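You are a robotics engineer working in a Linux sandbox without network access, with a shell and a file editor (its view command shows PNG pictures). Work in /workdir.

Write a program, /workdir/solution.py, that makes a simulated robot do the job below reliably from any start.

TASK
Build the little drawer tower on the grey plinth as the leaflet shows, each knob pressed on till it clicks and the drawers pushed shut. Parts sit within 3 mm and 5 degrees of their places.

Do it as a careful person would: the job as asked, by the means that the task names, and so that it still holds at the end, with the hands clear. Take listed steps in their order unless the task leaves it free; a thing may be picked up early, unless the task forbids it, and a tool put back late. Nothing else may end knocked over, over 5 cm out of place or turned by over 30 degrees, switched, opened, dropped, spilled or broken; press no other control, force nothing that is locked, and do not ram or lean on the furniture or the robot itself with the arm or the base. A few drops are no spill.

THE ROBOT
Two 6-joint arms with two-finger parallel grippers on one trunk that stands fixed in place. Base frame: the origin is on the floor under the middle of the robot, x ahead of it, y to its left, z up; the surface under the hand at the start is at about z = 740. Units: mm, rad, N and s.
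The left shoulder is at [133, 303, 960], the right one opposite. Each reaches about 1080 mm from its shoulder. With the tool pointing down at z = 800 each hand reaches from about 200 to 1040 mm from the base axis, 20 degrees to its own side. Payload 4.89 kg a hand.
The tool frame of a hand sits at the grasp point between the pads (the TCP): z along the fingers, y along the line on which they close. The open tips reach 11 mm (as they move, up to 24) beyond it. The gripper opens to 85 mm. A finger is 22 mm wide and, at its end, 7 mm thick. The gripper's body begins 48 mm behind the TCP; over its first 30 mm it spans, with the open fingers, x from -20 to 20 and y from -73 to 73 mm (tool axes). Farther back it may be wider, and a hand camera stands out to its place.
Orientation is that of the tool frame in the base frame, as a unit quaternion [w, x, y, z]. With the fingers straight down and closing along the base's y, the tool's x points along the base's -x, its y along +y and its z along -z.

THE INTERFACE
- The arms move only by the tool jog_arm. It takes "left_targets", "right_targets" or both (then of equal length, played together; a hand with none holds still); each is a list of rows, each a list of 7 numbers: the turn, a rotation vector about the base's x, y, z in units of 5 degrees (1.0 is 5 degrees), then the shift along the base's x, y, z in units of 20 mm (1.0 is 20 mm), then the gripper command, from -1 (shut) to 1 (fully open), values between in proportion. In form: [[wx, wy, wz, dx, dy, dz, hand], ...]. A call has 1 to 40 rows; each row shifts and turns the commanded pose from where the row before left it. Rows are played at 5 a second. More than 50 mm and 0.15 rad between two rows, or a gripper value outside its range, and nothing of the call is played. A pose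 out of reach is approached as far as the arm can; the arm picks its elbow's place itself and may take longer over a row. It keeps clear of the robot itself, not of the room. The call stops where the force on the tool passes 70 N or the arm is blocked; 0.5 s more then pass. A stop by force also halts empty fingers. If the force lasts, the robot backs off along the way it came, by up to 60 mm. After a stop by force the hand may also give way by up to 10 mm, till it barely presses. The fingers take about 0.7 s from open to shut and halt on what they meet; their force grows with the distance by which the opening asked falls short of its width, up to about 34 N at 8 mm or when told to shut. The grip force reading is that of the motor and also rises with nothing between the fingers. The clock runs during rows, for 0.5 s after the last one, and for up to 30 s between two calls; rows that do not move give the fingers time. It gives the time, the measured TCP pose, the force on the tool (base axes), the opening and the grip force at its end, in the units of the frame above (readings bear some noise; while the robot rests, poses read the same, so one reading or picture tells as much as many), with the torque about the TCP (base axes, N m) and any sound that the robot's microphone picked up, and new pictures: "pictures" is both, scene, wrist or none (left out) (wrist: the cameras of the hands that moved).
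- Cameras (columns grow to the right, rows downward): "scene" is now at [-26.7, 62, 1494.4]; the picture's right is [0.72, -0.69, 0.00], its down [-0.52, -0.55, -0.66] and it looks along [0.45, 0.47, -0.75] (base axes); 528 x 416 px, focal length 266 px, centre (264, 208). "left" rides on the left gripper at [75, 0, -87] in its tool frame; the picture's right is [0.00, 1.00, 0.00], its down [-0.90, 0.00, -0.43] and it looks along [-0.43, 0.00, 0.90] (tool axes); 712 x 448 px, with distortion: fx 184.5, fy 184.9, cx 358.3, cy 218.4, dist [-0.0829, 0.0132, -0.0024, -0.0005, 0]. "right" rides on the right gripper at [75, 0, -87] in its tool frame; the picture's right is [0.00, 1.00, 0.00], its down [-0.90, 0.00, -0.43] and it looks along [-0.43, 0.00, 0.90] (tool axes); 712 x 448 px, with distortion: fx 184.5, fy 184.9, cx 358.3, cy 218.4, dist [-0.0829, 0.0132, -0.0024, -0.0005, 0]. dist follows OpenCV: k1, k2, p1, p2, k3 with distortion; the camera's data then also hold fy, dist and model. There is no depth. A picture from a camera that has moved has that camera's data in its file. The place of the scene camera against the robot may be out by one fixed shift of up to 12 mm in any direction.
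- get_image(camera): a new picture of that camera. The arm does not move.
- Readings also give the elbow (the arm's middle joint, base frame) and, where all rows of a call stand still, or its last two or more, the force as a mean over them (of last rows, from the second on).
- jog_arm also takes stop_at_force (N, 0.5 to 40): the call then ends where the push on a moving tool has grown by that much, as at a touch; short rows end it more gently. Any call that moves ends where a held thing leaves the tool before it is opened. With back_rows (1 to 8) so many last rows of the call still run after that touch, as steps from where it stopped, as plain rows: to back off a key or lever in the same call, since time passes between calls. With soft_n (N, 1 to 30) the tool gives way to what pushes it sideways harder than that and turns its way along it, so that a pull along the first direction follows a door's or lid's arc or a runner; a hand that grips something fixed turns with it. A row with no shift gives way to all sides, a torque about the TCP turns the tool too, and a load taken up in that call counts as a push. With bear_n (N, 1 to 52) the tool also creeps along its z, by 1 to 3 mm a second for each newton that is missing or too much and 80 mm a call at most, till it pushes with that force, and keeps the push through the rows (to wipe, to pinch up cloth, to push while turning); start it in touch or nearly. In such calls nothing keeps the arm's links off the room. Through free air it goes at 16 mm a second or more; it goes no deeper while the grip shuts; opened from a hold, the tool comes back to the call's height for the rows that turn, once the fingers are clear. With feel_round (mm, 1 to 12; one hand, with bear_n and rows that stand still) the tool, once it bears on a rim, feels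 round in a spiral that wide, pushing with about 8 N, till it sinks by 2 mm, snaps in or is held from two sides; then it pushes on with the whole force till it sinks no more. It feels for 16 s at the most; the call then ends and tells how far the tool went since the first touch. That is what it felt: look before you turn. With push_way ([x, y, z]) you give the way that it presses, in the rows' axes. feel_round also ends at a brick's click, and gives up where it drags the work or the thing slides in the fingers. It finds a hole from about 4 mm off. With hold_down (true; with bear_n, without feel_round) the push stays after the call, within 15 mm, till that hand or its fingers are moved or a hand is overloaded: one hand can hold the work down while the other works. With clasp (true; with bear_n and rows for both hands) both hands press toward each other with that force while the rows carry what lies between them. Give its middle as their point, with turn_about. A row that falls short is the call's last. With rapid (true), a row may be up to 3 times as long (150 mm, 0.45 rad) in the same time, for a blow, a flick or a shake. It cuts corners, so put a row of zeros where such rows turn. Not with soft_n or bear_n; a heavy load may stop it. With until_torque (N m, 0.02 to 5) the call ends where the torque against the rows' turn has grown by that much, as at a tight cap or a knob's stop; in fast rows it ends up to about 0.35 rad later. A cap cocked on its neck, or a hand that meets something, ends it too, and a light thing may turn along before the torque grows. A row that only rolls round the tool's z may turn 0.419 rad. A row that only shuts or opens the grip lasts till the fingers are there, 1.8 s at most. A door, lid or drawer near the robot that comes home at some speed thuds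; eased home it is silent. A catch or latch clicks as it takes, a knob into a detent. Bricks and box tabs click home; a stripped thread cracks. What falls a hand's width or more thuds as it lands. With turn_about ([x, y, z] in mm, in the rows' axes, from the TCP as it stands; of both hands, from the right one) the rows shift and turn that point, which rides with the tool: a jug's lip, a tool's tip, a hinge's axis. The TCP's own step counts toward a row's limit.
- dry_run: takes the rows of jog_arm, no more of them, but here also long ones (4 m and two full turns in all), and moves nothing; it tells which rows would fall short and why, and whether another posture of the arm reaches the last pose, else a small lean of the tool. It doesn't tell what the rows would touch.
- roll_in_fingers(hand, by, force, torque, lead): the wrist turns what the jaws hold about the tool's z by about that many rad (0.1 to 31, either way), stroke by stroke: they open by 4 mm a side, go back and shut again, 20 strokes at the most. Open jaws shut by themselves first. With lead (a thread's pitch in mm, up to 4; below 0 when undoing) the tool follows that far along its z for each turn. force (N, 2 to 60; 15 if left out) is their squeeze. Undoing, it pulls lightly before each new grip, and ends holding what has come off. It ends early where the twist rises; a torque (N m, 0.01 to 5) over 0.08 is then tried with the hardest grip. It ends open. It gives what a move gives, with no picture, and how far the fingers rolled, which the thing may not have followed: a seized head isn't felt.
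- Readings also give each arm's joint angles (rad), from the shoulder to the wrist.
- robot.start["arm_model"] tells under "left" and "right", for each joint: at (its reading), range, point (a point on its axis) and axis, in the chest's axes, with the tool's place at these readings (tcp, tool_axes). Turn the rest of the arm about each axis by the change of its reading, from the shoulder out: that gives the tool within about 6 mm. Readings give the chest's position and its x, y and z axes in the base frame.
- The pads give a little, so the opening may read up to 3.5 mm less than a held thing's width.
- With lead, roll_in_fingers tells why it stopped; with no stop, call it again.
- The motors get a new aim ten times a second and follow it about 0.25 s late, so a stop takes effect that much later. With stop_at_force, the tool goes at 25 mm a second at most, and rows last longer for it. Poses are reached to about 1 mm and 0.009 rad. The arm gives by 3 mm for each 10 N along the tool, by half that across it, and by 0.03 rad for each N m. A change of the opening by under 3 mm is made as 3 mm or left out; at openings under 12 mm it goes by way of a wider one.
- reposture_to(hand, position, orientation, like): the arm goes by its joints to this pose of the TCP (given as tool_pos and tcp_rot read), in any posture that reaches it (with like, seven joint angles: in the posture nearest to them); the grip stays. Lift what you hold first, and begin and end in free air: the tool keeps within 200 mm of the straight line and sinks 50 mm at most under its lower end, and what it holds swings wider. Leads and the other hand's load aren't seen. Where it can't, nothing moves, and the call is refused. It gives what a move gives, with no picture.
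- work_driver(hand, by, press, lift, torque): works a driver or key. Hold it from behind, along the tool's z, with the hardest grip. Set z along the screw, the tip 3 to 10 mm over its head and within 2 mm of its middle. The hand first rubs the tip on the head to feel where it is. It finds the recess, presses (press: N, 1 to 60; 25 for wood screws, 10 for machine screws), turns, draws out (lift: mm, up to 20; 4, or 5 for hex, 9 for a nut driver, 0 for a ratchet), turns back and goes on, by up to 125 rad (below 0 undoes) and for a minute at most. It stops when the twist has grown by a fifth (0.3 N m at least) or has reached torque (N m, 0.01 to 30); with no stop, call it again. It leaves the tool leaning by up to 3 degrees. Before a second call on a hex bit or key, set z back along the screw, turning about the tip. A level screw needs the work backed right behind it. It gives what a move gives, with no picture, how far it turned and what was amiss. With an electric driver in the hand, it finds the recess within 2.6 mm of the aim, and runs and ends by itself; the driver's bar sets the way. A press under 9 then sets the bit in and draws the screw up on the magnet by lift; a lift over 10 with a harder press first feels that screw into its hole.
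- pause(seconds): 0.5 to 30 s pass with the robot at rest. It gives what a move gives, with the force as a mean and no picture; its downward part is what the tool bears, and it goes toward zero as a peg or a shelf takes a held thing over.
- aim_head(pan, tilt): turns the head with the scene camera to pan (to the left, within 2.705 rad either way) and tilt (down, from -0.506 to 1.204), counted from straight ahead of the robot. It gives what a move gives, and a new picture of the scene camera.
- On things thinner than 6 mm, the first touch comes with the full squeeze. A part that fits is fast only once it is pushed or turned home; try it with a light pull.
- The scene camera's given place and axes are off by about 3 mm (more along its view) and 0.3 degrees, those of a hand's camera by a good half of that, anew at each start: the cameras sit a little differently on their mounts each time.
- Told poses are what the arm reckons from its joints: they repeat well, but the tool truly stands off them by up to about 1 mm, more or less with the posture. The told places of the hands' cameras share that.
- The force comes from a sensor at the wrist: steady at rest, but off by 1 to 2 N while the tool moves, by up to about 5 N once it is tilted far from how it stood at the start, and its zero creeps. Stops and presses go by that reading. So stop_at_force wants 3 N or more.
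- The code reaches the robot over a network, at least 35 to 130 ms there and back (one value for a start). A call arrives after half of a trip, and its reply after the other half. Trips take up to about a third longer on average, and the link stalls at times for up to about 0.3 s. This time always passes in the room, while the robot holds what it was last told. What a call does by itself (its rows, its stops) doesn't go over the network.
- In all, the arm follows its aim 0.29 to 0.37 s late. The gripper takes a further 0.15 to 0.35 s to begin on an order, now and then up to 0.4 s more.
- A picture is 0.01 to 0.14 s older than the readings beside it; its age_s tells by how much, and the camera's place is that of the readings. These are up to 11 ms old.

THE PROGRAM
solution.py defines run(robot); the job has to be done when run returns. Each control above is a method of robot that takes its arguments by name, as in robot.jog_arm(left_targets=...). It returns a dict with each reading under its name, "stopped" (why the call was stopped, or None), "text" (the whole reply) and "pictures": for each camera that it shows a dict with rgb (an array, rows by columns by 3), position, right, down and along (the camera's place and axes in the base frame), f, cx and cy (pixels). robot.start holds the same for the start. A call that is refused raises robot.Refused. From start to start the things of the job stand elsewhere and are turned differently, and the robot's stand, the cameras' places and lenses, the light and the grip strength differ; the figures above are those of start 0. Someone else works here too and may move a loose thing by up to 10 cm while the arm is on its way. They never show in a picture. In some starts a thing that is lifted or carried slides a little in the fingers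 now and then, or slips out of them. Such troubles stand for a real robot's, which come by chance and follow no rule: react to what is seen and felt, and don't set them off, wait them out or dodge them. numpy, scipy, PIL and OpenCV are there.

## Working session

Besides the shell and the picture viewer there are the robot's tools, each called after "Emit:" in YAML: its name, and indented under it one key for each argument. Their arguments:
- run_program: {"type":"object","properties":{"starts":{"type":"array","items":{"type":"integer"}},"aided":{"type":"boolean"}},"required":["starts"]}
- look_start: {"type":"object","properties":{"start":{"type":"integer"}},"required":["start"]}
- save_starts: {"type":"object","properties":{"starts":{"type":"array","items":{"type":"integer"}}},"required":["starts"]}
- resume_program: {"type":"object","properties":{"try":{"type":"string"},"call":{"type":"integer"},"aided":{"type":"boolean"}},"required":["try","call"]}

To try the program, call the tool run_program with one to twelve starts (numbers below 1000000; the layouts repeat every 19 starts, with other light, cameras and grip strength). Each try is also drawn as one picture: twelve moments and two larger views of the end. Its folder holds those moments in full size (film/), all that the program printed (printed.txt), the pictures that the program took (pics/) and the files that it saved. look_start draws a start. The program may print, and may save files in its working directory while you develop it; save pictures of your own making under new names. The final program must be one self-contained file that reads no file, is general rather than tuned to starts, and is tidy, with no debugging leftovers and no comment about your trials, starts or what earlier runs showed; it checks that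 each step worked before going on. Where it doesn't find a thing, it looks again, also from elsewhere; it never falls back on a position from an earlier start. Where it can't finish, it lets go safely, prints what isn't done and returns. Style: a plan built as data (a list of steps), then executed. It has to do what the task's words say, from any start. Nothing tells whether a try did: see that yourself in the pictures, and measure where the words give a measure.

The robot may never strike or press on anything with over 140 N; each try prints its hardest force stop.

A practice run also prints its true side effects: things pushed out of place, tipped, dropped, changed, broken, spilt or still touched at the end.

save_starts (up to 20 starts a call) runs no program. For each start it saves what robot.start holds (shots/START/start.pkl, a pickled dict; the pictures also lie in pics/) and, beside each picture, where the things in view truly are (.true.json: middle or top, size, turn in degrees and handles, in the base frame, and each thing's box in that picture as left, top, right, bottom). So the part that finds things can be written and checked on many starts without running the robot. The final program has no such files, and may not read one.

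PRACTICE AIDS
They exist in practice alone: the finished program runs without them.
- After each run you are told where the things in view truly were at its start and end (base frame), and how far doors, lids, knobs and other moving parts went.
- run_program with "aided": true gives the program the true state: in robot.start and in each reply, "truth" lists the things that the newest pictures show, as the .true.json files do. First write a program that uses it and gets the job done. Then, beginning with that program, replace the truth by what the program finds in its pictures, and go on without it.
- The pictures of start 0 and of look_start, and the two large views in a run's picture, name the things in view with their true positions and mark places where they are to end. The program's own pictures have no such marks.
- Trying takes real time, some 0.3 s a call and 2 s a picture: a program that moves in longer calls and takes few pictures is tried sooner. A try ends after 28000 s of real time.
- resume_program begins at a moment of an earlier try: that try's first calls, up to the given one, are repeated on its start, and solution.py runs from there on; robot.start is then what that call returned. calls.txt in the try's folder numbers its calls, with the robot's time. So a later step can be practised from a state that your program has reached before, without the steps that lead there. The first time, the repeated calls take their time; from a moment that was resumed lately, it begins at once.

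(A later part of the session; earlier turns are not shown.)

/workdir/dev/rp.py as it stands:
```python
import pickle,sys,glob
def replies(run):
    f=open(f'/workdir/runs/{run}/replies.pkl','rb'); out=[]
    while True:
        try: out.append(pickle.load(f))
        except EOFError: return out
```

```bash
cd /workdir; sed -n 146,206p runs/028_start41/log.txt | cut -c1-200
```

```text
   width 2.8 at (0.2 -0.5 0.1|-0.0 -0.1 0.2)
   in hand pink drawer 0.65 [0.65, 0.65, 0.65] 38 off (0.0 -0.5 0.7|-0.1 -0.0 0.0) w 2.8
   in hand pink drawer 0.67 [0.68, 0.68, 0.68] 38 off (0.0 -0.5 0.7|-0.2 0.0 0.0) w 2.8
   vantage -0.56 [-110.   55.   45.   20.] # 166
DROP pink drawer (629.5 -11.8 918.7|-29.4 78.4 -75.8) tower (-139.3 -184.8 179.5|-54.0 56.5 -37.5) # 167
      #168  | heard: thud, thud
SETBACK 170 the pink drawer slipped out of the fingers
   still there? purple drawer 0.01 (0.9 -0.7 5.9|-2.2 -0.6 -2.2)
   still there? knob 1 0.53 (0.3 0.6 -0.6|0.1 0.0 0.1)
   still there? knob 2 0.56 (0.5 1.1 0.2|-0.1 -0.1 0.2)
   still there? knob 3 0.37 (-0.0 1.4 -1.2|-0.1 -0.1 -0.2)
   found pink drawer 0.55 [696. 124. 759.] [-0.01 -0.   -1.  ]
   hues ('pink drawer',) [-14.]
   found pink drawer 0.56 [696. 117. 760.] [ 0.02 -0.   -1.  ]
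   found knob 3 0.48 [ 623. -182.  750.] [ 0.06 -0.06  1.  ]
   hues ('pink drawer',) [-14.]
   found knob 3 0.5 [ 622. -183.  750.] [-0.   -0.03  1.  ]
   found pink drawer 0.55 [698. 124. 760.] [ 0.04  0.   -1.  ]
   hues ('pink drawer',) [-14.]
   found knob 3 0.56 [ 623. -183.  750.] [-0.03  0.06  1.  ]
   found pink drawer 0.55 [698. 124. 760.] [ 0.04  0.   -1.  ]
   hues ('pink drawer',) [-13.]
  refound pink drawer (702.4 176.0 739.8|-3.8 0.4 176.0) [true off [ 0.8 -0.3  0.3] yaw 0.0]
  refound purple drawer NO
  refound knob 3 (622.4 -182.7 742.1|3.2 1.6 -1.2) [true off [ 0.6 -0.2 -1.9] yaw -30.1]
  take pink drawer left 1.13 grip (-46.9 25.9 42.3|-110.4 110.4 29.6) # 195
   sharpen pink drawer 0.60 56 change (1.6 -0.5 -0.2|-0.1 -2.5 0.1) [true off [ 0.3  0.2 -0. ] yaw 0.2]
   width 2.8 at (-0.1 0.6 -0.3|-0.0 0.4 0.0)
   in hand pink drawer 0.48 [0.48, 0.49, 0.48] 50 off (-0.1 0.1 -0.1|-0.1 0.0 -0.0) w 2.8
   SLID 0.31 0.53 (-0.2 0.0 3.5|-0.0 6.6 0.0)
   in hand pink drawer 0.53 [0.53, 0.53, 0.39] 44 off (0.0 0.0 0.0|0.0 -0.0 -0.0) w 2.8
   vantage -0.37 [110.  55.  90. -20.] # 203
   in hand pink drawer 0.59 [0.6, 0.6, 0.6] 44 off (0.0 -0.2 -0.1|-0.2 0.0 0.0) w 2.8
   tower 0.62 0.62 158 change (-1.4 0.9 0.7|0.3 -0.1 0.2)  [true off [ 0.2  1.7 -0.4] yaw -0.0]
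   in hand pink drawer 0.67 [0.66, 0.66, 0.65] 44 off (-0.0 -0.2 -0.1|-0.1 0.1 -0.0) w 2.8
   ready (-0.1 10.1 -0.2|0.1 -0.2 0.2)
   in hand pink drawer 0.67 [0.67, 0.66, 0.67] 44 off (-0.0 -0.3 -0.1|-0.1 0.0 -0.0) w 2.8
   tower 0.57 0.64 13 change (-0.5 -0.2 -0.1|-0.3 0.2 0.6) (-1.0 0.6 -0.4|-0.3 0.2 3.3) [true off [-0.3  1.9 -0.5] yaw 0.5]
   in 0.6 (-0.4 -54.3 1.0|0.0 -0.1 -0.0) [ 0.3 -2.9 -0.7]
   in hand pink drawer 0.65 [0.65, 0.64, 0.65] 40 off (-0.0 -0.4 -0.1|-0.0 0.0 -0.0) w 3.2
   tower 0.72 0.74 28 change (-0.6 -1.3 -0.2|-0.3 0.2 1.3)  [true off [-1.1  1.2 -0.7] yaw 1.3]
   tower 0.68 0.68 71 change (0.4 0.2 0.1|0.0 -0.0 -1.4)  [true off [-0.6  1.  -0.5] yaw -0.1]
   check pink drawer 0.70 43 (-1.1 1.5 -0.5|0.8 0.2 -0.3)
   colour 0.99
STEP push shut pink drawer 0 pink drawer # 216
      #218 stopped in row 18 (left hand): force's l | 
   pushed 1.9 [-1.3 -1.1  0.1]
   vantage -0.53 [-110.   55.   45.    0.] # 219
   tower 0.60 0.60 144 change (1.6 2.2 -0.6|0.2 -0.0 0.0)  [true off [ 1.1  0.4 -1.1] yaw -0.1]
   check pink drawer 0.62 26 (-0.4 -0.6 0.1|-0.1 -0.0 -0.3)
STEP slide in purple drawer 2 top # 221
   still there? knob 1 0.6 (-0.2 -0.2 0.9|-0.1 0.1 -0.1)
   still there? knob 2 0.61 (-0.1 0.3 1.4|0.2 0.3 -0.1)
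   still there? knob 3 0.61 (-0.9 1.3 0.7|-0.6 -0.1 0.3)
  refound purple drawer NO
SETBACK 246 the purple drawer is not to be seen
   still there? knob 1 0.51 (0.5 0.6 -1.1|-0.1 0.3 -0.0)
   still there? knob 2 0.5 (0.5 -0.4 -1.5|0.3 0.2 -0.4)
   still there? knob 3 0.47 (0.6 -0.3 -0.5|-0.5 -0.2 0.8)
  refound purple drawer NO
SETBACK 272 the purple drawer is not to be seen
```

```bash
cd /workdir; sed -n 274,345p runs/028_start42/log.txt | cut -c1-200
```

```text
DROP knob 2 (555.7 607.5 818.7|-107.4 57.2 121.2) tower (-120.0 -41.2 78.9|66.2 64.1 -37.2) # 315
SETBACK 318 the knob 2 slipped out of the fingers
   find tower 0.57 0.57 (-0.6 -0.3 -0.1|-0.0 0.1 0.2) (-0.6 -0.3 -0.1|-0.0 0.1 0.2)
   found knob 2 0.59 [546. 544. 750.] [-1.   -0.   -0.05]
  refound knob 2 (552.3 547.9 750.3|112.6 32.0 -106.8) [true off [ 0.5 -0.3 -0.1] yaw 96.2]
  stopover None
SETBACK 324 there is no way to bring the knob 2 to the tower
   find tower 0.57 0.57 (-0.0 -0.7 -0.0|-0.1 -0.1 -0.1) (-0.0 -0.7 -0.0|-0.1 -0.1 -0.1)
   found knob 2 0.55 [545. 544. 749.] [-1.   -0.   -0.06]
  refound knob 2 (551.7 548.3 749.8|113.0 31.7 -106.9) [true off [-0.1  0.2 -0.7] yaw 95.9]
  stopover None
SETBACK 330 there is no way to bring the knob 2 to the tower
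   find tower 0.56 0.56 (-1.3 0.3 -0.4|-0.1 0.2 0.1) (-1.3 0.2 -0.4|-0.1 0.2 0.1)
   found knob 2 0.58 [545. 544. 750.] [-0.99 -0.   -0.11]
  refound knob 2 (552.5 547.4 751.0|119.3 28.3 -106.6) [true off [ 0.4 -0.2  0.1] yaw 90.3]
  stopover None
SETBACK 336 there is no way to bring the knob 2 to the tower
   find tower 0.57 0.57 (1.2 -0.5 0.3|-0.2 -0.1 -0.0) (1.2 -0.5 0.3|-0.2 -0.1 -0.1)
   found knob 2 0.58 [546. 544. 750.] [-1.   -0.   -0.08]
  refound knob 2 (552.6 548.3 751.1|116.3 29.4 -107.3) [true off [0.6 0.5 0.5] yaw 92.2]
  stopover None
SETBACK 342 there is no way to bring the knob 2 to the tower
   find tower 0.6 0.6 (0.1 0.8 0.3|-0.0 -0.1 0.2) (0.1 0.8 0.3|-0.0 -0.1 0.2)
   found knob 2 0.63 [545. 544. 750.] [-1.   -0.   -0.09]
  refound knob 2 (552.3 547.5 750.6|117.4 28.7 -107.4) [true off [ 0.3 -0.2 -0.1] yaw 91.2]
  stopover None
SETBACK 348 there is no way to bring the knob 2 to the tower
   find tower 0.58 0.59 (-0.5 -0.6 0.1|-0.2 0.1 -0.2) (-0.5 -0.6 0.1|-0.2 0.1 -0.2)
   found knob 2 0.58 [545. 544. 751.] [-1.   -0.   -0.09]
  refound knob 2 (552.4 547.7 751.5|116.7 29.7 -106.8) [true off [ 0.4 -0.1  0.8] yaw 92.2]
  stopover None
SETBACK 354 there is no way to bring the knob 2 to the tower
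   find tower 0.55 0.55 (0.1 -0.3 -0.1|-0.2 -0.1 0.2) (0.1 -0.3 -0.0|-0.3 -0.1 0.2)
   found knob 2 0.58 [545. 544. 751.] [-0.99  0.   -0.1 ]
  refound knob 2 (552.4 547.8 751.3|118.2 28.9 -106.5) [true off [0.4 0.1 0.5] yaw 90.2]
  stopover None
SETBACK 360 there is no way to bring the knob 2 to the tower
   find tower 0.56 0.56 (-0.2 -0.5 0.1|-0.5 -0.0 -0.3) (-0.1 -0.5 0.1|-0.5 -0.1 -0.3)
   found knob 2 0.55 [544. 544. 749.] [0.09 0.04 1.  ]
  refound knob 2 (545.0 544.0 741.2|2.3 -5.1 0.4) [true off [-0.7 -0.3 -0.9] yaw 63.3]
  take knob 2 left 6.0 grip (-17.5 0.0 24.2|155.9 0.0 90.0) # 366
   sharpen knob 2 0.74 7 change (0.4 0.6 0.5|-0.5 0.5 -0.1) [true off [-0.2  0.4 -0.3] yaw 63.2]
   width 19.6 at (-0.6 -0.3 -0.3|0.1 -0.1 0.1)
   in hand knob 2 0.52 [0.53, 0.51, 0.54] 6 off (-0.3 -0.0 -0.1|-0.0 0.0 -0.0) w 19.6
   in hand knob 2 0.61 [0.61, 0.61, 0.62] 6 off (0.4 0.0 0.2|0.0 0.0 0.0) w 19.6
   vantage -0.47 [110.  55.   0.   0.] # 374
   in hand knob 2 0.54 [0.55, 0.55, 0.56] 6 off (0.4 -0.0 0.2|0.0 -0.0 -0.0) w 19.2
   tower 0.62 0.59 174 change (0.4 1.0 0.2|-0.3 0.2 0.2)  [true off [ 0.8 -0.3 -0.3] yaw -180.0]
      #380 stopped in row 9 (right hand): force's l | 
   hold (1.2 -0.1 -0.7|0.4 -1.6 -0.1) [-1.8 -2.3 32.4]
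   in hand knob 2 0.63 [0.63, 0.63, 0.63] 6 off (0.4 0.0 0.2|0.0 -0.0 0.0) w 19.2
   tower 0.70 0.70 84 change (-0.0 -0.7 -0.4|0.3 -0.2 0.2)  [true off [-0.6  0.4 -0.7] yaw -179.8]
   check teal drawer 0.66 7 (-0.7 0.2 0.3|-0.0 -0.0 -0.1)
   ready (-0.3 -0.5 11.0|-0.2 0.2 0.1)
      #386 stopped in row 9 (left hand): force's li | 
   pressed (-0.3 -0.0 7.1|0.1 -0.6 -0.1) [ 1.2  3.9 -0.5] False
      #387 stopped in row 5 (left hand): it sank and bears again, or is held from two sides; the commanded pose is now the measured one | the left tool went since the first touch: [3.1, -8.0, -3.1]
   felt round (5.5 2.0 0.4|0.1 -6.5 0.2) [-0.5  4.6 -0.6] False
   SLID 0.16 0.59 (4.2 0.0 3.0|-0.0 0.0 0.0)
   in hand knob 2 0.59 [0.59, 0.37, 0.59] 6 off (-0.0 0.0 0.0|0.0 -0.0 -0.0) w 18.0
   check teal drawer 0.69 9 (0.4 0.4 -0.0|0.0 0.2 0.0)
SETBACK 390 the knob 2 did not go into its place
   vantage -0.5 [-110.   55.    0.    0.] # 394
   SLID 0.43 0.66 (-3.0 -0.0 -1.9|0.0 -0.0 -0.0)
   in hand knob 2 0.66 [0.66, 0.48, 0.66] 6 off (0.0 0.0 0.0|-0.0 -0.0 0.0) w 18.0
   tower 0.55 0.55 182 change (-0.1 2.3 -0.4|-0.2 0.0 -0.3)  [true off [-0.2 -0.5 -1.2] yaw 179.9]
      #400 stopped in row 9 (right hand): force's l | 
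   hold (0.7 0.3 -1.3|0.4 -1.5 -0.4) [-0.6 -4.  33.3]
   SLID 0.37 0.43 (-2.4 -0.0 -1.7|0.0 0.1 -0.0)
   in hand knob 2 0.43 [0.42, 0.42, 0.43] 6 off (0.0 0.0 0.0|0.0 0.0 -0.0) w 18.0
   tower 0.69 0.69 84 change (-0.1 -0.9 0.4|0.2 -0.0 0.2)  [true off [-0.6  0.4 -0.7] yaw -180.0]
   check teal drawer 0.88 4 (0.4 -0.1 0.0|-0.0 -0.0 0.1)
```

```bash
cd /workdir; cat src/b_shapes.py
```

```text
# ---------------------------------------------------------------- shapes

Solid = namedtuple('Solid', 'pose half radius')       # a prism along its z with rounded corners
ALONG = {'x': np.array([Y, Z, X]).T, 'y': np.array([Z, X, Y]).T, 'z': np.eye(3)}


def block(x, y, z, radius=0.0, along='z'):
    low, high = np.sort([x, y, z]).T
    return Solid(pose(ALONG[along], (low + high) / 2), ALONG[along].T @ (high - low) / 2, radius)


def rod(x, y, z, radius):
    return block((x - radius, x + radius), (y - radius, y + radius), z, radius)


def moved(solids, T):
    return [s._replace(pose=T @ s.pose) for s in solids]


def centre_of(shape, T):
    return carry(T, shape.middle[None])[..., 0, :]


def outline(solid, piece):
    """A solid's edges in short pieces: points, the normals of the two faces that meet there, and the rounding."""
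    (a, b, c), r = solid.half, solid.radius
    spots = (np.arange(5) + 0.5) / 5
    pieces = []

    def line(start, end, n1, n2, rounding):
        length = np.linalg.norm(end - start)
        count = round(length / piece + 0.2)
        for s in (np.arange(count)[:, None] + spots) / max(count, 1):
            pieces.append(np.broadcast_arrays(start + s[:, None] * (end - start), n1, n2, rounding))

    for quarter in range(4):
        u, v = heading(90 * quarter), heading(90 * quarter + 90)
        corner = (u + v) * (a - r, b - r, 0)
        line(corner - c * Z, corner + c * Z, u, v, r)
        for end in (-Z, Z):
            rim = corner + r * u + c * end
            line(rim, rim - 2 * v * (corner @ v), u, end, 0.0)
            count = round(r / 5.5 + 0.1)
            for s in (np.arange(count)[:, None] + spots) / max(count, 1):
                out = heading(90 * (quarter + s))
                pieces.append(np.broadcast_arrays(corner + r * out + c * end, out, end, 0.0))
    points, n1, n2, rounding = np.moveaxis(np.reshape(pieces, (-1, 4, 5, 3)), 1, 0)
    R = solid.pose[:3, :3]
    return carry(solid.pose, points), n1 @ R.T, n2 @ R.T, rounding[..., :1]


def inside(solid, points):
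    beyond = np.abs((points - solid.pose[:3, 3]) @ solid.pose[:3, :3]) - solid.half
    return (beyond[..., 2] < 0) & (np.linalg.norm(np.maximum(beyond[..., :2] + solid.radius, 0), axis=-1)
                                   <= solid.radius)


class Shape:
    """A union of solids, the first of them less a hollow, with the edges that a camera can see on it."""

    def __init__(self, solids, hollow=None, piece=14.0):
        self.solids, self.hollow = solids, hollow
        prisms = solids + [hollow] * bool(hollow)
        slabs = np.array([X, Y, Z, unit(X + Y), unit(X - Y)])
        self.normals = np.array([slabs @ s.pose[:3, :3].T for s in prisms])
        self.middles = np.einsum('mkj,mj->mk', self.normals, [s.pose[:3, 3] for s in prisms])
        self.reach = np.array([np.abs(slabs) @ s.half - [0, 0, 0, 0.42 * s.radius, 0.42 * s.radius] for s in prisms])
        corners = np.array(list(itertools.product((-1, 1), repeat=3)))
        points = np.vstack([carry(s.pose, corners * s.half) for s in solids])
        self.middle, self.half = (points.max(0) + points.min(0)) / 2, np.ptp(points, axis=0) / 2
        self.corners = self.middle + corners * self.half
        outlines = [outline(s, piece) for s in solids]
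        if hollow:
            outlines.append(outline(hollow, piece))
        points, n1, n2, rounding = map(np.concatenate, zip(*outlines))
        signs = np.array([(1, 1), (1, -1), (-1, 1), (-1, -1)])
        filled = np.array([self.holds(points + 0.3 * (a * n1 + b * n2)).mean(1) > 0.5 for a, b in signs]).T
        rounded, count = rounding[:, 0, 0] > 0, filled.sum(1)
        self.groove = (count == 3) & ~rounded
        outward = np.where(self.groove[:, None], signs[filled.argmin(1)], -signs[filled.argmax(1)])
        outward[rounded] = 1
        under, over = (self.holds(points + (rounding + d) * unit(n1 + n2)).mean(1) > 0.5 for d in (-0.4, 0.4))
        keep = np.where(rounded, under & ~over, count % 2 == 1)
        self.edges = [e[keep] for e in (points, n1 * outward[:, None, :1], n2 * outward[:, None, 1:], rounding)]
        self.groove = self.groove[keep]

    def holds(self, points):
        within = [inside(s, points) for s in self.solids]
        if self.hollow:
            within[0] &= ~inside(self.hollow, points)
        return np.any(within, 0)

    def hides(self, eye, points, margin=-0.15):
        """Whether the shape lies between the eye and the points (all in the shape's axes)."""
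        normals, reach = self.normals.reshape(-1, 3).T, self.reach + margin
        if self.hollow:
            reach[-1] = self.reach[-1] + abs(margin)
        rate = ((points - eye) @ normals).astype(np.float32)
        rate[rate == 0] = 1e-6
        middle = (self.middles.ravel() - eye @ normals).astype(np.float32) / rate
        half = reach.ravel().astype(np.float32) / np.abs(rate)
        split = points.shape[:-1] + reach.shape
        enter = np.maximum((middle - half).reshape(split).max(-1), 0)
        leave = np.minimum((middle + half).reshape(split).min(-1), 1)
        hit = enter < leave
        if self.hollow:
            hit[..., 0] &= (enter[..., -1] > enter[..., 0]) | (leave[..., -1] < leave[..., 0])
        return hit[..., :len(self.solids)].any(-1)

    def seen_from(self, eye):
        """The edges as they show from the eye: points, directions, outward normals, and which of them show."""
        points, n1, n2, rounding = self.edges
        view = unit(eye - points)
        f1, f2 = np.sum(n1 * view, -1, keepdims=True), np.sum(n2 * view, -1, keepdims=True)
        skyline = f1 * f2 < 0
        out = unit(np.where(skyline & (rounding > 0), np.abs(f2) * n1 + np.abs(f1) * n2, n1 + n2))
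        points = points + rounding * out
        shows = (skyline & ~self.groove[:, None, None] | (f1 > 0) & (f2 > 0) & (rounding <= 2.5))[..., 0]
        shows[shows] = ~self.hides(eye, (points + (0.3 + 0.09 * rounding) * out)[shows])
        return points, np.cross(n1, n2), out, shows


class Stack:
    """Shapes with their poses, seen as one."""

    def __init__(self, parts):
        self.parts = parts
        self.corners = np.vstack([carry(T, shape.corners) for shape, T in parts])
        self.middle, self.half = (self.corners.max(0) + self.corners.min(0)) / 2, np.ptp(self.corners, axis=0) / 2
        self.groove = np.concatenate([shape.groove for shape, _ in parts])

    def hides(self, eye, points, margin=-0.15):
        return np.any([shape.hides(carry(inverse(T), eye[None])[0], carry(inverse(T), points), margin)
                       for shape, T in self.parts], 0)

    def seen_from(self, eye):
        pieces = []
        for shape, T in self.parts:
            points, along, out, shows = shape.seen_from(carry(inverse(T), eye[None])[0])
            points, along, out = carry(T, points), along @ T[:3, :3].T, out @ T[:3, :3].T
            for other, where in self.parts:
                if where is not T and shows.any():
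                    ends = carry(inverse(where), np.vstack([eye, (points + 0.5 * out)[shows]]))
                    shows[shows] = ~other.hides(ends[0], ends[1:])
            pieces.append((points, along, out, shows))
        return tuple(map(np.concatenate, zip(*pieces)))


# Sizes of the things. A thing's x runs to its right, y to its back, z up.
DESK_HEIGHT, TRAY_FLOOR = 740.0, 4.0
POSTS = list(itertools.product((-56.0, 56.0), (-52.0, 52.0)))
PLINTH_HEIGHT, STOREY, FLOOR, PEG = 10.0, 46.0, 2.2, 7.0
DRAWER_LENGTH, DRAWER_HEIGHT, STUD = 112.0, 40.8, 7.0

PLINTH = Shape([block((-63, 63), (-60, 60), (0, PLINTH_HEIGHT), 3.0)] + [rod(x, y, (10, 15), 2.6) for x, y in POSTS])
FRAME = Shape([block((-51.7, 51.7), (-58.3, 59), (0, 45.7))]
              + [rod(x, y, z, radius) for x, y in POSTS for z, radius in (((0, 45.7), 7.0), ((45.7, 53), 2.7))],
              block((-48.8, 48.8), (-58.3, 56), (FLOOR, 45.7)))
TOP = Shape([block((-63.9, 63.9), (-61, 61), (10.5, 26.5), 8.0)] + [rod(x, y, (0, 10.5), 7.0) for x, y in POSTS]
            + [block((-47, 47), (56 * s, 58.5 * s), (0, 10.5)) for s in (-1, 1)],
            block((-61.1, 61.1), (-58.2, 58.2), (13, 26.5), 5.2))
DRAWER = Shape([block((-47.8, 47.8), (0, DRAWER_LENGTH), (0, DRAWER_HEIGHT), 2.5),
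                block((-2.8, 2.8), (-STUD, 0), (17.6, 23.2), 2.8, 'y')],
               block((-46, 46), (1.8, DRAWER_LENGTH - 1.8), (2, DRAWER_HEIGHT)))
KNOB = Shape([rod(0, 0, (0, 9), 7.0), rod(0, 0, (9, 16), 10.25)], piece=8.0)
LEAFLET = Shape(moved([block((-210, 210), (0, 296), (-1, 0))], shift((0, -96, 0.5)) @ turn(X, 60)), piece=35.0)


def tray(width, depth):
    x, y = np.array([-0.5, 0.5]) * width, np.array([-0.5, 0.5]) * depth
    return Shape([block(x, y, (0, 11), 12.0)], block(x * (1 - 6 / width), y * (1 - 6 / depth), (4, 11), 9.0), 25.0)
```

```bash
cd /workdir; cat src/d_vision.py
```

```text
# ---------------------------------------------------------------- seeing

Fit = namedtuple('Fit', 'pose support seen')          # support: share of the visible edges that the pictures show

SIGHT = 750.0                                         # a camera tells little of what lies further off


def camera_pose(picture):
    return aim(picture['along'], np.array(picture['right']), picture['position'])


class View:
    """A hand camera's picture with its geometry; lens is the camera's pose in the tool's axes."""

    def __init__(self, picture, tool, lens, opening):
        self.picture, self.camera = picture, tool @ lens
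        self.eye, self.tool, self.opening = self.camera[:3, 3], tool, opening
        self.focal = np.array([picture['f'], picture.get('fy', picture['f'])])
        self.centre = np.array([picture['cx'], picture['cy']]) - 0.5
        self.distortion = picture.get('dist', [0.0] * 5)
        self.pads, self.load = pads(opening), []

    def rgb(self):
        return np.ascontiguousarray(self.picture['rgb'], np.float32)

    def hsv(self):
        return cv2.cvtColor(cv2.GaussianBlur(self.rgb, (0, 0), 0.8), cv2.COLOR_RGB2HSV)

    def project(self, points):
        """Pixels of points; those behind the camera land far outside the picture."""
        local = (points - self.eye) @ self.camera[:3, :3]
        depth = np.maximum(local[..., 2], 1e-3 * np.linalg.norm(local, axis=-1) + 1e-6)
        x, y = np.clip(local[..., 0] / depth, -4, 4), np.clip(local[..., 1] / depth, -4, 4)
        k1, k2, p1, p2, k3 = self.distortion
        r2 = x * x + y * y
        scale = 1 + r2 * (k1 + r2 * (k2 + r2 * k3))
        return np.stack([x * scale + 2 * p1 * x * y + p2 * (r2 + 2 * x * x),
                         y * scale + p1 * (r2 + 2 * y * y) + 2 * p2 * x * y], -1) * self.focal + self.centre

    def frames(self, pixels):
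        return np.all((pixels > 4) & (pixels < np.array(self.picture['rgb'].shape[1::-1]) - 5), -1)

    def behind_hand(self, points):
        to_tool = inverse(self.tool)
        eye, local = carry(to_tool, self.eye[None])[0], carry(to_tool, points)
        balls = np.array([b for b in hand_balls(self.opening)[1] if b[0] < 40])
        rays, offsets = local - eye, balls[:, :3] - eye
        nearest = unit(rays) @ offsets.T
        hit = (np.sum(offsets ** 2, -1) - nearest ** 2 < (balls[:, 3] + 1) ** 2) & (nearest > 0)
        hidden = (hit & (nearest < np.linalg.norm(rays, axis=-1)[..., None] + 10)).any(-1)
        return hidden | self.pads.hides(eye, local, 1.2)

    def in_sight(self, points, others):
        clear = self.frames(self.project(points)) & ~self.behind_hand(points)
        for other, where in [*others, *self.load]:
            back = inverse(where)
            clear[clear] = ~other.hides(carry(back, self.eye[None])[0], carry(back, points[clear]), -0.4)
        return clear

    def sample(self, pixels, image=None, method=cv2.INTER_LINEAR):
        image = self.rgb if image is None else image
        grid = pixels.reshape(len(pixels), -1, 2).astype(np.float32)
        values = cv2.remap(image, grid, None, method, borderMode=cv2.BORDER_REPLICATE)
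        return values.reshape(pixels.shape[:-1] + image.shape[2:])

    def rays(self, pixels):
        lens = np.array([[self.focal[0], 0, self.centre[0]], [0, self.focal[1], self.centre[1]], [0, 0, 1]])
        flat = cv2.undistortPointsIter(pixels[:, None], lens, np.array(self.distortion, float), None, None,
                                       (cv2.TERM_CRITERIA_COUNT, 25, 0))[:, 0]
        return unit(np.column_stack([flat, np.ones(len(flat))]) @ self.camera[:3, :3].T)

    def edgels(self):
        """Rays through the picture's edge pixels, and rays one pixel further along each edge."""
        level = 600 * np.log(cv2.GaussianBlur(self.rgb, (0, 0), 0.7) + 35)
        gx, gy = (cv2.Sobel(level, cv2.CV_32F, *order) for order in ((1, 0), (0, 1)))
        rows, columns = np.nonzero(cv2.Canny(gx.astype(np.int16), gy.astype(np.int16), 90, 170, L2gradient=True))
        xx, xy, yy = (cv2.blur(g.sum(-1), (3, 3))[rows, columns] for g in (gx * gx, gx * gy, gy * gy))
        along = heading(np.degrees(0.5 * np.arctan2(2 * xy, xx - yy)) + 90)[:, :2]
        pixels = np.column_stack([columns, rows]).astype(float)
        rays = self.rays(pixels)
        free = ~self.behind_hand(self.eye + 400 * rays)
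        return rays[free], self.rays(pixels + along)[free]

    def edgels_on(self, height):
        """Where the edge pixels would lie on a level plane, and their directions there in degrees."""
        rays, further = self.edgels
        near = (height - self.eye[2]) * rays[:, 2] > (height - self.eye[2]) ** 2 / SIGHT
        a, b = (self.eye[:2] + r[near, :2] * (height - self.eye[2]) / r[near, 2:] for r in (rays, further))
        return a, np.degrees(np.arctan2(*(b - a).T[::-1]))

    def edges(self, shape, T, others):
        """The shape's edge points in the base frame, their directions, which are in sight and which are grooves."""
        points, along, _, shows = shape.seen_from(carry(inverse(T), self.eye[None])[0])
        points, along = carry(T, points), along @ T[:3, :3].T
        if shape is not self.pads:
            shows[shows] = self.in_sight(points[shows], others)
        rows = shows.sum(1) >= 3
        return points[rows], along[rows], shows[rows], shape.groove[rows]


def crowding(pixels):
    """How many edge pieces fall on the same pixels as each piece, itself included."""
    middles, spans = pixels.mean(1), 1.25 * (pixels[:, -1] - pixels[:, 0])
    along, lengths = unit(spans), np.linalg.norm(spans, axis=-1) + 1e-3
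    ahead, aside = (axis @ middles.T - np.sum(axis * middles, 1)[:, None] for axis in (along, along[:, ::-1] * (1, -1)))
    shared = np.clip(np.add.outer(lengths, lengths) / 2 - np.abs(ahead), 0, np.minimum.outer(lengths, lengths))
    return np.maximum(np.sum(shared * np.exp(-(aside / 1.2) ** 2) * (along @ along.T) ** 4, 1) / lengths, 1)


def steps_near(view, points, along, shows, groove, pivot, doubt):
    """For each edge piece: how its pixel moves with the pose, and the steps in the picture that lie near it."""
    pixels = view.project(points)
    rates = np.stack([view.project(points + 0.1 * axis) - pixels for axis in (X, Y, Z)], -1) / 0.1
    tangent = np.einsum('cpij,cpj->cpi', rates, along)
    normal = unit(tangent) @ [[0, -1], [1, 0]]
    gain = np.einsum('cpi,cpij->cpj', normal, rates)
    share = (shows / shows.sum(1, keepdims=True))[..., None]
    motion = np.sum(np.concatenate([gain, np.cross(points - pivot, gain)], -1) * share, 1)
    reach = np.clip(2.5 * np.linalg.norm(motion @ doubt, axis=1) + 2, 3, 16)
    offsets = np.arange(-2 * math.ceil(reach.max()) - 2, 2 * math.ceil(reach.max()) + 3) / 2
    strips = view.sample(pixels[:, :, None] + normal[:, :, None] * offsets[:, None], method=cv2.INTER_CUBIC)
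    profile = np.sum(strips * share[..., None], 1)
    slope = np.linalg.norm(profile[:, 2:] - profile[:, :-2], axis=-1)
    before, here, after = slope[:, :-2], slope[:, 1:-1], slope[:, 2:]
    places = offsets[2:-2] + 0.25 * (before - after) / np.minimum(before - 2 * here + after, -1e-6)
    contrast = here / (np.linalg.norm(profile[:, 2:-2], axis=-1) + 60)
    strength = contrast ** 2 / (contrast ** 2 + 0.025 ** 2) * (0.7 + 0.3 * np.minimum(contrast / 0.15, 1))
    strength *= (here > before) & (here >= after) & (np.abs(offsets[2:-2]) <= reach[:, None])
    best = np.argsort(-strength, 1)[:, :6]
    length = np.linalg.norm(pixels[:, -1] - pixels[:, 0], axis=-1) * shows.mean(1)
    return (motion, np.take_along_axis(places, best, 1), np.take_along_axis(strength, best, 1),
            np.minimum(length / 8, 1) * np.where(groove, 0.5, 1) / crowding(pixels))


def fit(shape, guess, views, mm, degrees, others=(), axes=np.eye(3), rounds=3, centre=None):
    """The pose near the guess at which the shape's edges meet those in the views; others may hide some of them.

    mm and degrees tell how far off the guess may be along and about each of the axes, which meet in the centre.
    """
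    doubt = np.kron(np.eye(2), axes) * np.concatenate([np.broadcast_to(mm, 3), np.radians(np.broadcast_to(degrees, 3))])
    centre = centre_of(shape, guess) if centre is None else centre
    state, T, wide = np.zeros(6), guess, True
    for _ in range(rounds):
        pivot = centre + doubt[:3] @ state
        sights = [(view, *view.edges(shape, T, others)) for view in views]
        found = [steps_near(*sight, pivot, doubt * (1 if wide else 0.15)) for sight in sights if len(sight[1])]
        if not found:
            return Fit(guess, 0.0, 0.0)
        motion, places, strength, weight = map(np.concatenate, zip(*found))
        motion = motion @ doubt
        trials = state + np.random.default_rng(0).normal(size=(60 if wide else 1, 6)) * wide
        trials[0] = state
        for blur in (2.5, 2.0, 1.5, 1.1, 0.8, 0.6, 0.5) if wide else (0.8, 0.6, 0.5, 0.45):
            misses = places - ((trials - state) @ motion.T)[..., None]
            pull = strength * np.exp(-0.5 * (misses / blur) ** 2)
            pull *= weight[:, None] / (pull.sum(-1, keepdims=True) + 0.25) / blur ** 2
            stiffness = np.einsum('tc,ci,cj->tij', pull.sum(-1), motion, motion, optimize=True) + np.eye(6)
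            force = np.sum(pull * misses, -1) @ motion - trials
            trials = trials + np.linalg.solve(stiffness, force[..., None])[..., 0]
        misses = places - ((trials - state) @ motion.T)[..., None]
        matched = np.max(strength * np.exp(-0.5 * (misses / 0.6) ** 2), -1) @ weight
        best = np.argmax(matched - 0.25 * np.sum(trials ** 2, 1))
        wide = wide and np.abs(motion @ (trials[best] - state)).max() > 5
        state = trials[best]
        change = doubt @ state
        T = pose(Rotation.from_rotvec(change[3:]).as_matrix(), centre + change[:3]) @ shift(-centre) @ guess
    return Fit(T, matched[best] / weight.sum(), weight.sum())


def judge(shape, T, views, others):
    """Support and amount of the edges seen at a pose, allowing each view its own small error."""
    fits = [fit(shape, T, [view], 0.8, 0.3, others, rounds=1) for view in views]
    seen = sum(f.seen for f in fits)
    return sum(f.support * f.seen for f in fits) / max(seen, 1e-6), seen


def colourful(hsv):
    """How much each colour looks like that of a drawer, under warm or cold light. Glare may be any colour."""
    hue, saturation, brightness = np.moveaxis(hsv, -1, 0)
    within = np.maximum(36 - angle_between(hue, 168), 70 - angle_between(hue, 312))
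    coloured = np.clip(within / 8, 0, 1) * np.clip((saturation - 0.1) / 0.1, 0, 1)
    return np.maximum(coloured, 0.5 * (brightness * (1 - saturation) > 220))


def grey(hsv):
    """How much each colour looks grey or white under the room's light."""
    return np.clip((0.36 - hsv[..., 1]) / 0.1, 0, 1)


def colours_on(shape, T, views, others):
    """Hue, saturation and brightness at spots all over what shows of the shape."""
    inner = shape.middle + 0.8 * shape.half * grid(*[np.linspace(-1, 1, 5)] * 3)
    colours = [np.zeros((0, 3))]
    for view in views:
        spots = carry(T, inner[shape.hides(carry(inverse(T), view.eye[None])[0], inner, 2.0)])
        spots = spots[view.in_sight(spots, others)]
        if len(spots):
            colours.append(view.sample(view.project(spots), view.hsv, cv2.INTER_NEAREST))
    return np.vstack(colours)


def coverage(shape, T, views, likeness, others):
    """How much of what shows of the shape has the right colour."""
    return np.mean([0.5, *likeness(colours_on(shape, T, views, others))])


def landmarks(shape, rest):
    """Points on the edges that show from above, their directions (NaN if steep), and points within the outline."""
    points, along, out, shows = shape.seen_from(carry(inverse(rest), 5000 * Z[None])[0])
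    points, along, out = carry(rest, points[:, 2]), along[:, 2] @ rest[:3, :3].T, out[:, 2] @ rest[:3, :3].T
    keep = shows[:, 2] & ~shape.groove & (out[:, 2] > (-0.3 if shape in (KNOB, LEAFLET) else 0.3))
    if shape is LEAFLET:
        keep &= points[:, 2] < 125
    points, along = points[keep], along[keep]
    angles = np.where(np.abs(along[:, 2]) > 0.45, np.nan, np.degrees(np.arctan2(along[:, 1], along[:, 0])))
    return points, angles, 0.7 * points[::3] + 0.3 * (points.max(0) + points.min(0)) / 2


def likely_places(shape, lies, likeness, views, centre, radius, count, things=(), floor=DESK_HEIGHT + TRAY_FLOOR / 2):
    """Poses around a centre at which the shape's upper edges and colour show in the views, best first.

    lies: pairs of a pose in which the shape may rest around the origin, and the headings at which to try it.
    things: shapes with their poses, where it cannot be. floor: the height of what it lies on.
    """
    cell = float(np.clip(shape.half.max() / 18, 1.5, 5))
    border, size = int(np.linalg.norm(shape.half + np.abs(shape.middle) * (1, 1, 0)) / cell) + 4, int(2 * radius / cell)
    corner = centre[:2] - radius - border * cell
    spots = corner + cell * np.moveaxis(np.indices((size + 2 * border,) * 2), 0, -1)

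    @functools.cache
    def evidence(level):
        """On a level plane: twelve maps of edges by direction, one of any edges, and one of the colour."""
        height = floor + cell * level
        votes, watchers = np.zeros((14,) + spots.shape[:2], np.float32), np.float32(0.3)
        plane = np.dstack([spots, np.full(spots.shape[:2], height)])
        for view in views:
            pixels, distance = view.project(plane), np.linalg.norm(plane - view.eye, axis=-1)
            free = cv2.resize(np.float32(~view.behind_hand(plane[::4, ::4])), distance.shape[::-1])
            weight = view.frames(pixels) * (distance < SIGHT) * free * np.float32(np.minimum(300 / distance, 1) ** 2)
            edgels, directions = view.edgels_on(height)
            index = np.round((edgels - corner) / cell).astype(int)
            within = np.all((index >= 0) & (index < len(spots)), 1)
            marks = np.zeros((13,) + spots.shape[:2], np.float32)
            for nudge in (-8, 8):
                marks[np.round((directions[within] + nudge) / 15).astype(int) % 12, *index[within].T] = 1
            marks[12] = marks.max(0)
            for layer, mark in zip(votes, marks):
                layer += weight * (0.3 * mark + 0.7 * cv2.dilate(mark, np.ones((3, 3), np.uint8)))
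            votes[13] += weight * likeness(view.sample(pixels, view.hsv, cv2.INTER_NEAREST))
            watchers = watchers + weight
        return np.uint8(255 * votes / watchers)

    def gather(points, layers, yaw):
        total = np.zeros((size, size), np.float32)
        for (i, j, k), layer in zip(np.round(carry(turn(Z, yaw), points) / cell).astype(int), layers):
            total += evidence(k)[int(layer), border + i:border + i + size, border + j:border + j + size]
        return total / 255 / len(points)

    places, near = [], int(max(5, 0.3 * shape.half.max() / cell))
    middles, free = spots[border:-border, border:-border], np.ones((size, size), bool)
    for other, where in things:
        local = carry(inverse(where), np.dstack([middles, np.full(free.shape, centre_of(other, where)[2])]))
        free &= np.any(np.abs(local - other.middle) > other.half + 0.7 * shape.half.min(), -1)
    for rest, turns in lies:
        points, angles, inner = landmarks(shape, rest)
        scores = np.array([gather(points, np.nan_to_num(np.round((angles + yaw) / 15) % 12, nan=12), yaw)
                           * (0.2 + gather(inner, [13] * len(inner), yaw)) * free for yaw in turns])
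        for _ in range(count // len(lies) + 2):
            k, i, j = np.unravel_index(scores.argmax(), scores.shape)
            place = shift([*spots[i + border, j + border], floor])
            places.append((scores[k, i, j], place @ turn(Z, turns[k]) @ rest))
            similar = angle_between(turns, turns[k]) < 25
            scores[similar, max(i - near, 0):i + near + 1, max(j - near, 0):j + near + 1] = 0
    return [T for score, T in sorted(places, key=first, reverse=True) if score > 0]
```

```bash
cd /workdir; cat dev/vt.py | head -120; cat dev/t37.py; sed -n 112,135p runs/028_start50/log.txt | cut -c1-160
```

```text
import sys,pickle,json,glob,os,time
sys.path.insert(0,'/workdir/dev')
for f in sorted(glob.glob('/workdir/src/*.py')): exec(compile(open(f).read(),f,'exec'))
def log(*a): pass
def show(T): return '(' + ' '.join(f'{v:.1f}' for v in T[:3, 3]) + '|' + ' '.join(f'{v:.1f}' for v in np.degrees(Rotation.from_matrix(T[:3, :3]).as_rotvec())) + ')'
def call_no(): return 0
def true_error(*a): return ''
def truth_pose(t):
    n=t['name']; c=np.array(t['centre'],float); R=turn(Z,t.get('yaw',0))
    if 'plinth' in n: return 'plinth',PLINTH,shift([*c[:2],t['foot_top_z'][0]])@R
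    if n=='tower frame': return 'frame',FRAME,shift([*c[:2],t['foot_top_z'][0]])@R
    if n=='tower top': return 'top',TOP,shift([*c[:2],t['foot_top_z'][0]])@R
    if 'little' in n: return n.split()[1],DRAWER,shift([*c[:2],t['foot_top_z'][0]])@R@turn(X,-90)@shift([0,-112,-20.5])
    if 'knob' in n: return 'knob',KNOB,shift([*c[:2],t['foot_top_z'][0]])@R
    return None
def q2T(p,q): return pose(Rotation.from_quat([q[1],q[2],q[3],q[0]]).as_matrix(),p)
def load(d,n,slip=np.eye(4)):
    r=pickle.load(open(f'/workdir/{d}/{n}.pkl','rb')); T=pose(r['R'],r['p']); v=View(r['pic'],T,slip@inverse(T)@camera_pose(r['pic']),r['width']); v.rec=r; return v
def start_view(s,side,slip=np.eye(4)):
    d=pickle.load(open(f'/workdir/shots/{s}/start.pkl','rb'))
    T=q2T(d[side+'_tool_pos'],d[side+'_tcp_rot']); return View(d['pictures'][side],T,slip@inverse(T)@camera_pose(d['pictures'][side]),d[side+'_gripper_width'])
def overlay(v,items,box=None,sc=3,others=None,label=''):
    if box is None:
        px=np.vstack([v.project(carry(T,s.corners)) for s,T in items]); c=np.clip((px.min(0)+px.max(0))/2,[110,80],[600,368]).astype(int); box=(c[0]-110,c[1]-80,c[0]+110,c[1]+80)
    im=cv2.resize(v.rgb[box[1]:box[3],box[0]:box[2],::-1].clip(0,255).astype(np.uint8),None,fx=sc,fy=sc,interpolation=cv2.INTER_CUBIC)
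    for k,(s,T) in enumerate(items):
        p,a,sh,_=v.edges(s,T,[o for j,o in enumerate(items) if j!=k] if others is None else others)
        for u in (v.project(p[sh])-box[:2]+0.5)*sc-0.5: cv2.circle(im,(int(u[0]*16),int(u[1]*16)),12,[(0,0,255),(0,255,0),(255,0,0),(0,255,255)][k%4],-1,cv2.LINE_AA,4)
    cv2.putText(im,str(label),(5,22),0,.7,(0,0,255),2)
    return im
def tile(ims,cols,out='/workdir/pics/a.png'):
    ims=list(ims)
    while len(ims)%cols: ims.append(ims[0]*0)
    cv2.imwrite(out,np.vstack([np.hstack(ims[i:i+cols]) for i in range(0,len(ims),cols)]))
np.set_printoptions(precision=2,suppress=True,linewidth=170)
def tune(score,d,steps,passes=3):
    d=dict(d); best=score(d)
    for p in range(passes):
        for k in steps:
            h=steps[k]/(1+p*0.5)
            for _ in range(4):
                a,b=score({**d,k:d[k]-h}),score({**d,k:d[k]+h})
                if max(a,b)<=best:
                    x=d[k]+0.5*h*(a-b)/min(a-2*best+b,-1e-9); s=score({**d,k:x})
                    if s>best: d[k],best=x,s
                    break
                d[k],best=(d[k]-h,a) if a>b else (d[k]+h,b)
        print({k:round(float(v),2) for k,v in d.items()},round(best,4),flush=True)
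    return d
_slips={}
def slips(s):
    if s not in _slips:
        out={}
        for side in('left','right'):
            v=start_view(s,side); f=fit(v.pads,v.tool,[v],2.5,0.1,axes=v.tool[:3,:3]); out[side]=inverse(f.pose)@v.tool
        _slips[s]=out
    return _slips[s]
def dview(s,n):
    p=f'/workdir/data/{s}/{n}.pkl'
    if not os.path.exists(p): return None
    side=pickle.load(open(p,'rb'))['side']; return load(f'data/{s}',n,slips(s)[side])
def dthings(s): return [x for x in map(truth_pose,pickle.load(open(f'/workdir/data/{s}/things.pkl','rb'))) if x]
def resting(shape,R):
    c=carry(R,shape.corners); return shift([-c[:,0].mean(),-c[:,1].mean(),-c[:,2].min()])@R
def all_truth(s): return pickle.load(open(f'/workdir/data/{s}/things.pkl','rb'))
def truth_things(ts):
    out={};n={'frame':0,'knob':0}
    for t in ts:
        x=truth_pose(t); name=t['name']
        if x:
            k=x[0]
            if k in n: n[k]+=1; k=f'{k} {n[k]}'
            if x[1] is DRAWER: k+=' drawer'
            out[k]=x[2]
        elif name in('frame tray','drawer tray','leaflet'): out[name]=shift([*t['centre'][:2],740])@turn(Z,t['yaw'])
    return out
def err(name,T,truth):
    s=kind_of(name); best=None
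    for n,P in truth.items():
        if kind_of(n) is s:
            for a in np.arange(0,360,s.period or 2):
                d=np.linalg.norm(centre_of(s.shape,T)-centre_of(s.shape,P)); an=apart(T,P@turn(Z,a))[1]
                if best is None or d+an*.01<best[0]+best[1]*.01: best=(d,an)
    return best or (999,999)
def true_world(s):
    w=World(); w.loose=truth_things(all_truth(s)); w.fence(); w.tower=w.loose.pop('plinth'); w.built['plinth']=np.eye(4); return w
from rp import replies
class Replay:
    """views of a recorded run: Replay('019_start10').view(call)"""
    def __init__(s,run):
        s.R=replies(run); st=s.R[0][2]
        class Rb: start=st
        s.arms={k:Arm(Rb,k,World(),{}) for k in SIDES}
    def arm(s,i):
        side=s.R[i][1]['camera']; a=s.arms[side]; j=i
        while s.R[j][0]=='get_image': j-=1
        a.note(s.R[j][2]); a.picture=s.R[i][2]['pictures'][side]; return a
    def view(s,i): a=s.arm(i); return a.view(a.pose)
    def pics(s): return [i for i,r in enumerate(s.R) if r[0]=='get_image']
    def truth(s,i): return s.R[i][2].get('truth')
def parse(t):
    a,b=t.strip('()').split('|'); return pose(Rotation.from_rotvec(np.radians(np.array(b.split(),float))).as_matrix(),np.array(a.split(),float))
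exec(open('/workdir/dev/vt.py').read())
def log(*a): print(*a)
r=Replay('027_start69'); ps=[p for p in r.pics() if p>282][:3]; views=[r.view(p) for p in ps]
w=World(); w.loose={k:v for k,v in truth_things(r.truth(0)).items() if k in TRAYS+['leaflet']}
w.tower=shift((873,101,740))@turn(Z,-40); w.built['plinth']=np.eye(4)
for l,n in enumerate(FRAMES+['top']): w.build(n,l)
for l,n in enumerate(DRAWERS): w.build(n,l)
for l,n in enumerate(KNOBS[:2]): w.build(n,l)
T=shift((862,92,950))@turn(X,90)
t=time.time(); hints=[('knob 3',x) for x in w.perches('knob 3',T,views)]
print([centre_of(KNOB,x).round() for _,x in hints][:5])
f=recognise(['knob 3'],views,T[:3,3],180,w.things(),1,hints); print({k:show(v) for k,v in f.items()},time.time()-t)
w.loose.update(f); w.fence()
step=Step('press on','knob 3',2,'purple drawer'); goals,stroke=w.homing(step,w.tower)
ways=w.with_hold(w.ways('knob 3',goals,stroke)); print(len(ways),[(x.side,x.cost) for x in ways])
onward=[(side,w.placings('knob 3',side,GRIPS[KNOB],goals,stroke)[0]) for side in SIDES]
x=w.stopover('knob 3',w.tower[:3,3],onward); print(x and (x.side,x.cost,show(x.goal)))
   hues ('teal drawer',) [168.]
   found teal drawer 0.65 [642.  63. 790.] [ 0.06  0.49 -0.87]
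   found pink drawer 0.63 [681. -54. 773.] [-0.01 -0.17 -0.98]
   hues ('pink drawer', 'teal drawer') [-10. 168.]
   found teal drawer 0.68 [643.  63. 790.] [ 0.04  0.48 -0.87]
   found pink drawer 0.62 [685. -59. 771.] [ 0.01  0.17 -0.98]
   hues ('pink drawer', 'teal drawer') [-11. 169.]
   found teal drawer 0.68 [643.  63. 790.] [ 0.04  0.48 -0.87]
   found pink drawer 0.63 [681. -54. 773.] [-0.01 -0.17 -0.98]
   found purple drawer 0.42 [559. 138. 765.] [0.01 0.11 0.99]
   hues ('pink drawer', 'teal drawer', 'purple drawer') [-12. 170. -84.]
  refound teal drawer (645.4 -11.3 761.7|-5.2 12.0 -139.8) [true off [-1.2 -0.6 -1.3] yaw -0.2]
  refound pink drawer (662.8 33.3 746.4|27.1 11.6 35.5) [true off [ 3.6 -4.8 -3.4] yaw 179.9]
  refound purple drawer (524.7 174.8 739.1|1.9 -7.7 -137.2) [true off [-2.2  1.2 -3. ] yaw -0.4]
  refound knob 2 NO
  take teal drawer right 0.92 grip (46.9 25.9 42.3|-110.4 110.4 29.6) # 146
   sharpen teal drawer 0.53 54 change (-1.6 -0.6 -1.2|0.6 0.4 -0.9) [true off [-1.2  0.6 -1.8] yaw -1.1]
   width 2.7 at (-0.4 0.5 -0.5|0.1 -0.0 -0.1)
   SLID 0.46 0.51 (-2.7 -0.7 2.8|-2.7 1.8 -1.6)
   in hand teal drawer 0.51 [0.48, 0.51, 0.48] 40 off (0.0 -0.0 -0.0|0.0 -0.0 0.0) w 2.7
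   SLID 0.40 0.46 (0.3 0.4 -0.5|1.5 -0.7 1.2)
   in hand teal drawer 0.46 [0.41, 0.46, 0.4] 45 off (0.0 0.0 0.0|-0.0 -0.0 0.0) w 2.7
   vantage -0.48 [-110.   55.   45.   20.] # 154
   SLID 0.47 0.58 (1.2 0.4 -3.2|1.7 -1.8 0.3)
```

```bash
cd /workdir; grep -n -B12 "refound .*drawer (" runs/0{24,25,26,27,28}_*/log.txt | grep -E "refound .*drawer \(|SETBACK|DROP" | cut -c1-170 | head -40; sed -n 1,60p dev/dbg.py
```

```text
runs/027_start57/log.txt-94-SETBACK 105 the frame 3 is not in its place
runs/027_start57/log.txt:103:  refound pink drawer (445.5 393.6 857.5|-64.6 76.2 -74.3) [true off [-1.6 -0.2  1.8] yaw -0.3]
runs/028_start41/log.txt:168:  refound pink drawer (702.4 176.0 739.8|-3.8 0.4 176.0) [true off [ 0.8 -0.3  0.3] yaw 0.0]
runs/028_start42/log.txt-158-DROP purple drawer (407.3 713.8 974.5|-2.1 27.9 -149.4) tower (-63.6 -213.2 234.6|-20.0 4.9 -7.8) # 168
runs/028_start42/log.txt-160-SETBACK 171 the purple drawer slipped out of the fingers
runs/028_start42/log.txt:163:  refound purple drawer (348.4 668.9 852.8|-39.4 -103.0 103.3) [true off [-1.   0.4  1.3] yaw -0.6]
runs/028_start45/log.txt-158-DROP pink drawer (795.8 -106.9 944.5|3.3 28.5 -69.4) tower (58.7 -191.0 205.5|-3.4 27.4 -42.7) # 174
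runs/028_start45/log.txt-159-SETBACK 177 the pink drawer slipped out of the fingers
runs/028_start45/log.txt:163:  refound pink drawer (705.2 -29.7 751.9|-0.5 2.6 -116.7) [true off [-1.4  0.2 -0.6] yaw 0.2]
runs/028_start50/log.txt:123:  refound teal drawer (645.4 -11.3 761.7|-5.2 12.0 -139.8) [true off [-1.2 -0.6 -1.3] yaw -0.2]
runs/028_start50/log.txt:124:  refound pink drawer (662.8 33.3 746.4|27.1 11.6 35.5) [true off [ 3.6 -4.8 -3.4] yaw 179.9]
runs/028_start50/log.txt:125:  refound purple drawer (524.7 174.8 739.1|1.9 -7.7 -137.2) [true off [-2.2  1.2 -3. ] yaw -0.4]
runs/028_start50/log.txt-197-SETBACK 223 the pink drawer does not lie right in the fingers
runs/028_start50/log.txt-203-SETBACK 231 the pink drawer is not where it was
runs/028_start50/log.txt:208:  refound pink drawer (841.2 219.1 739.2|-2.7 0.1 102.3) [true off [ 6.3 -0.6 -1.8] yaw 179.3]
runs/028_start54/log.txt:157:  refound pink drawer (537.8 248.2 749.6|-2.6 -2.0 35.6) [true off [ 0.3 -2.5 -1.8] yaw 0.7]


# ---- development only
import pickle as _pickle, time as _time
_TRUTH, _CALLS = {}, []
_LOG = open('log.txt', 'w')
def log(*a): print(*a, file=_LOG, flush=True)
def call_no(): return _CALLS[0].n
def show(T):
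    return '(' + ' '.join(f'{v:.1f}' for v in T[:3, 3]) + '|' + ' '.join(f'{v:.1f}' for v in np.degrees(Rotation.from_matrix(T[:3, :3]).as_rotvec())) + ')'
def true_error(name, T):
    key = {'plinth': 'grey plinth', 'top': 'tower top'}.get(name, 'tower frame' if name.startswith('frame ') and 'tray' not in name else 'drawer knob' if 'knob' in name else name)
    ts = [t for t in _TRUTH.get('now', []) if t['name'].endswith(key)]
    if not ts: return ''
    c = centre_of(kind_of(name).shape, T)
    t = min(ts, key=lambda t: np.linalg.norm(c - t['centre']))
    return f"[true off {np.round(c - t['centre'], 1)} yaw {(bearing(T[:3, 0]) - t.get('yaw', 0) + 180) % 360 - 180:.1f}]"
class _Recorder:
    def __init__(self, robot):
        self.robot, self.start, self.Refused, self.n = robot, robot.start, robot.Refused, 0
        self.file = open('replies.pkl', 'wb'); self.keep('start', {}, robot.start)
    def keep(self, name, kw, reply):
        _pickle.dump((name, kw, dict(reply)), self.file); self.file.flush()
        if reply.get('truth'):
            new = reply['truth']; names = {t['name'] for t in new}
            _TRUTH['now'] = new + [t for t in _TRUTH.get('now', []) if t['name'] not in names or 'knob' in t['name'] or 'frame' in t['name']][:60]
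    def __getattr__(self, name):
        def call(**kw):
            reply = getattr(self.robot, name)(**kw); self.n += 1; self.keep(name, kw, reply)
            extra = [l for l in reply['text'].split('\n') if not l.startswith(('clock', 'left_', 'right_', 'chest', 'head pan', 'left joints', 'right joints', 'left picture', 'right picture', 'stopped in'))] if name != 'get_image' else []
            if extra or reply.get('stopped'): log(f'      #{self.n}', (reply.get('stopped') or '').replace('the force on the tool changed by as much as was asked; the commanded pose now lies on the row', 'force')[:150 if 'as was asked' not in (reply.get('stopped') or '') else 40], '|', ' / '.join(extra)[:250])
            return reply
        return call
_run = run
def run(robot):
    t = _time.process_time(); r = _Recorder(robot); _CALLS.append(r)
    try: _run(r)
    finally: log('calls', r.n, 'cpu', round(_time.process_time() - t))grep: runs/024_*/log.txt: No such file or directory
grep: runs/025_*/log.txt: No such file or directory
```

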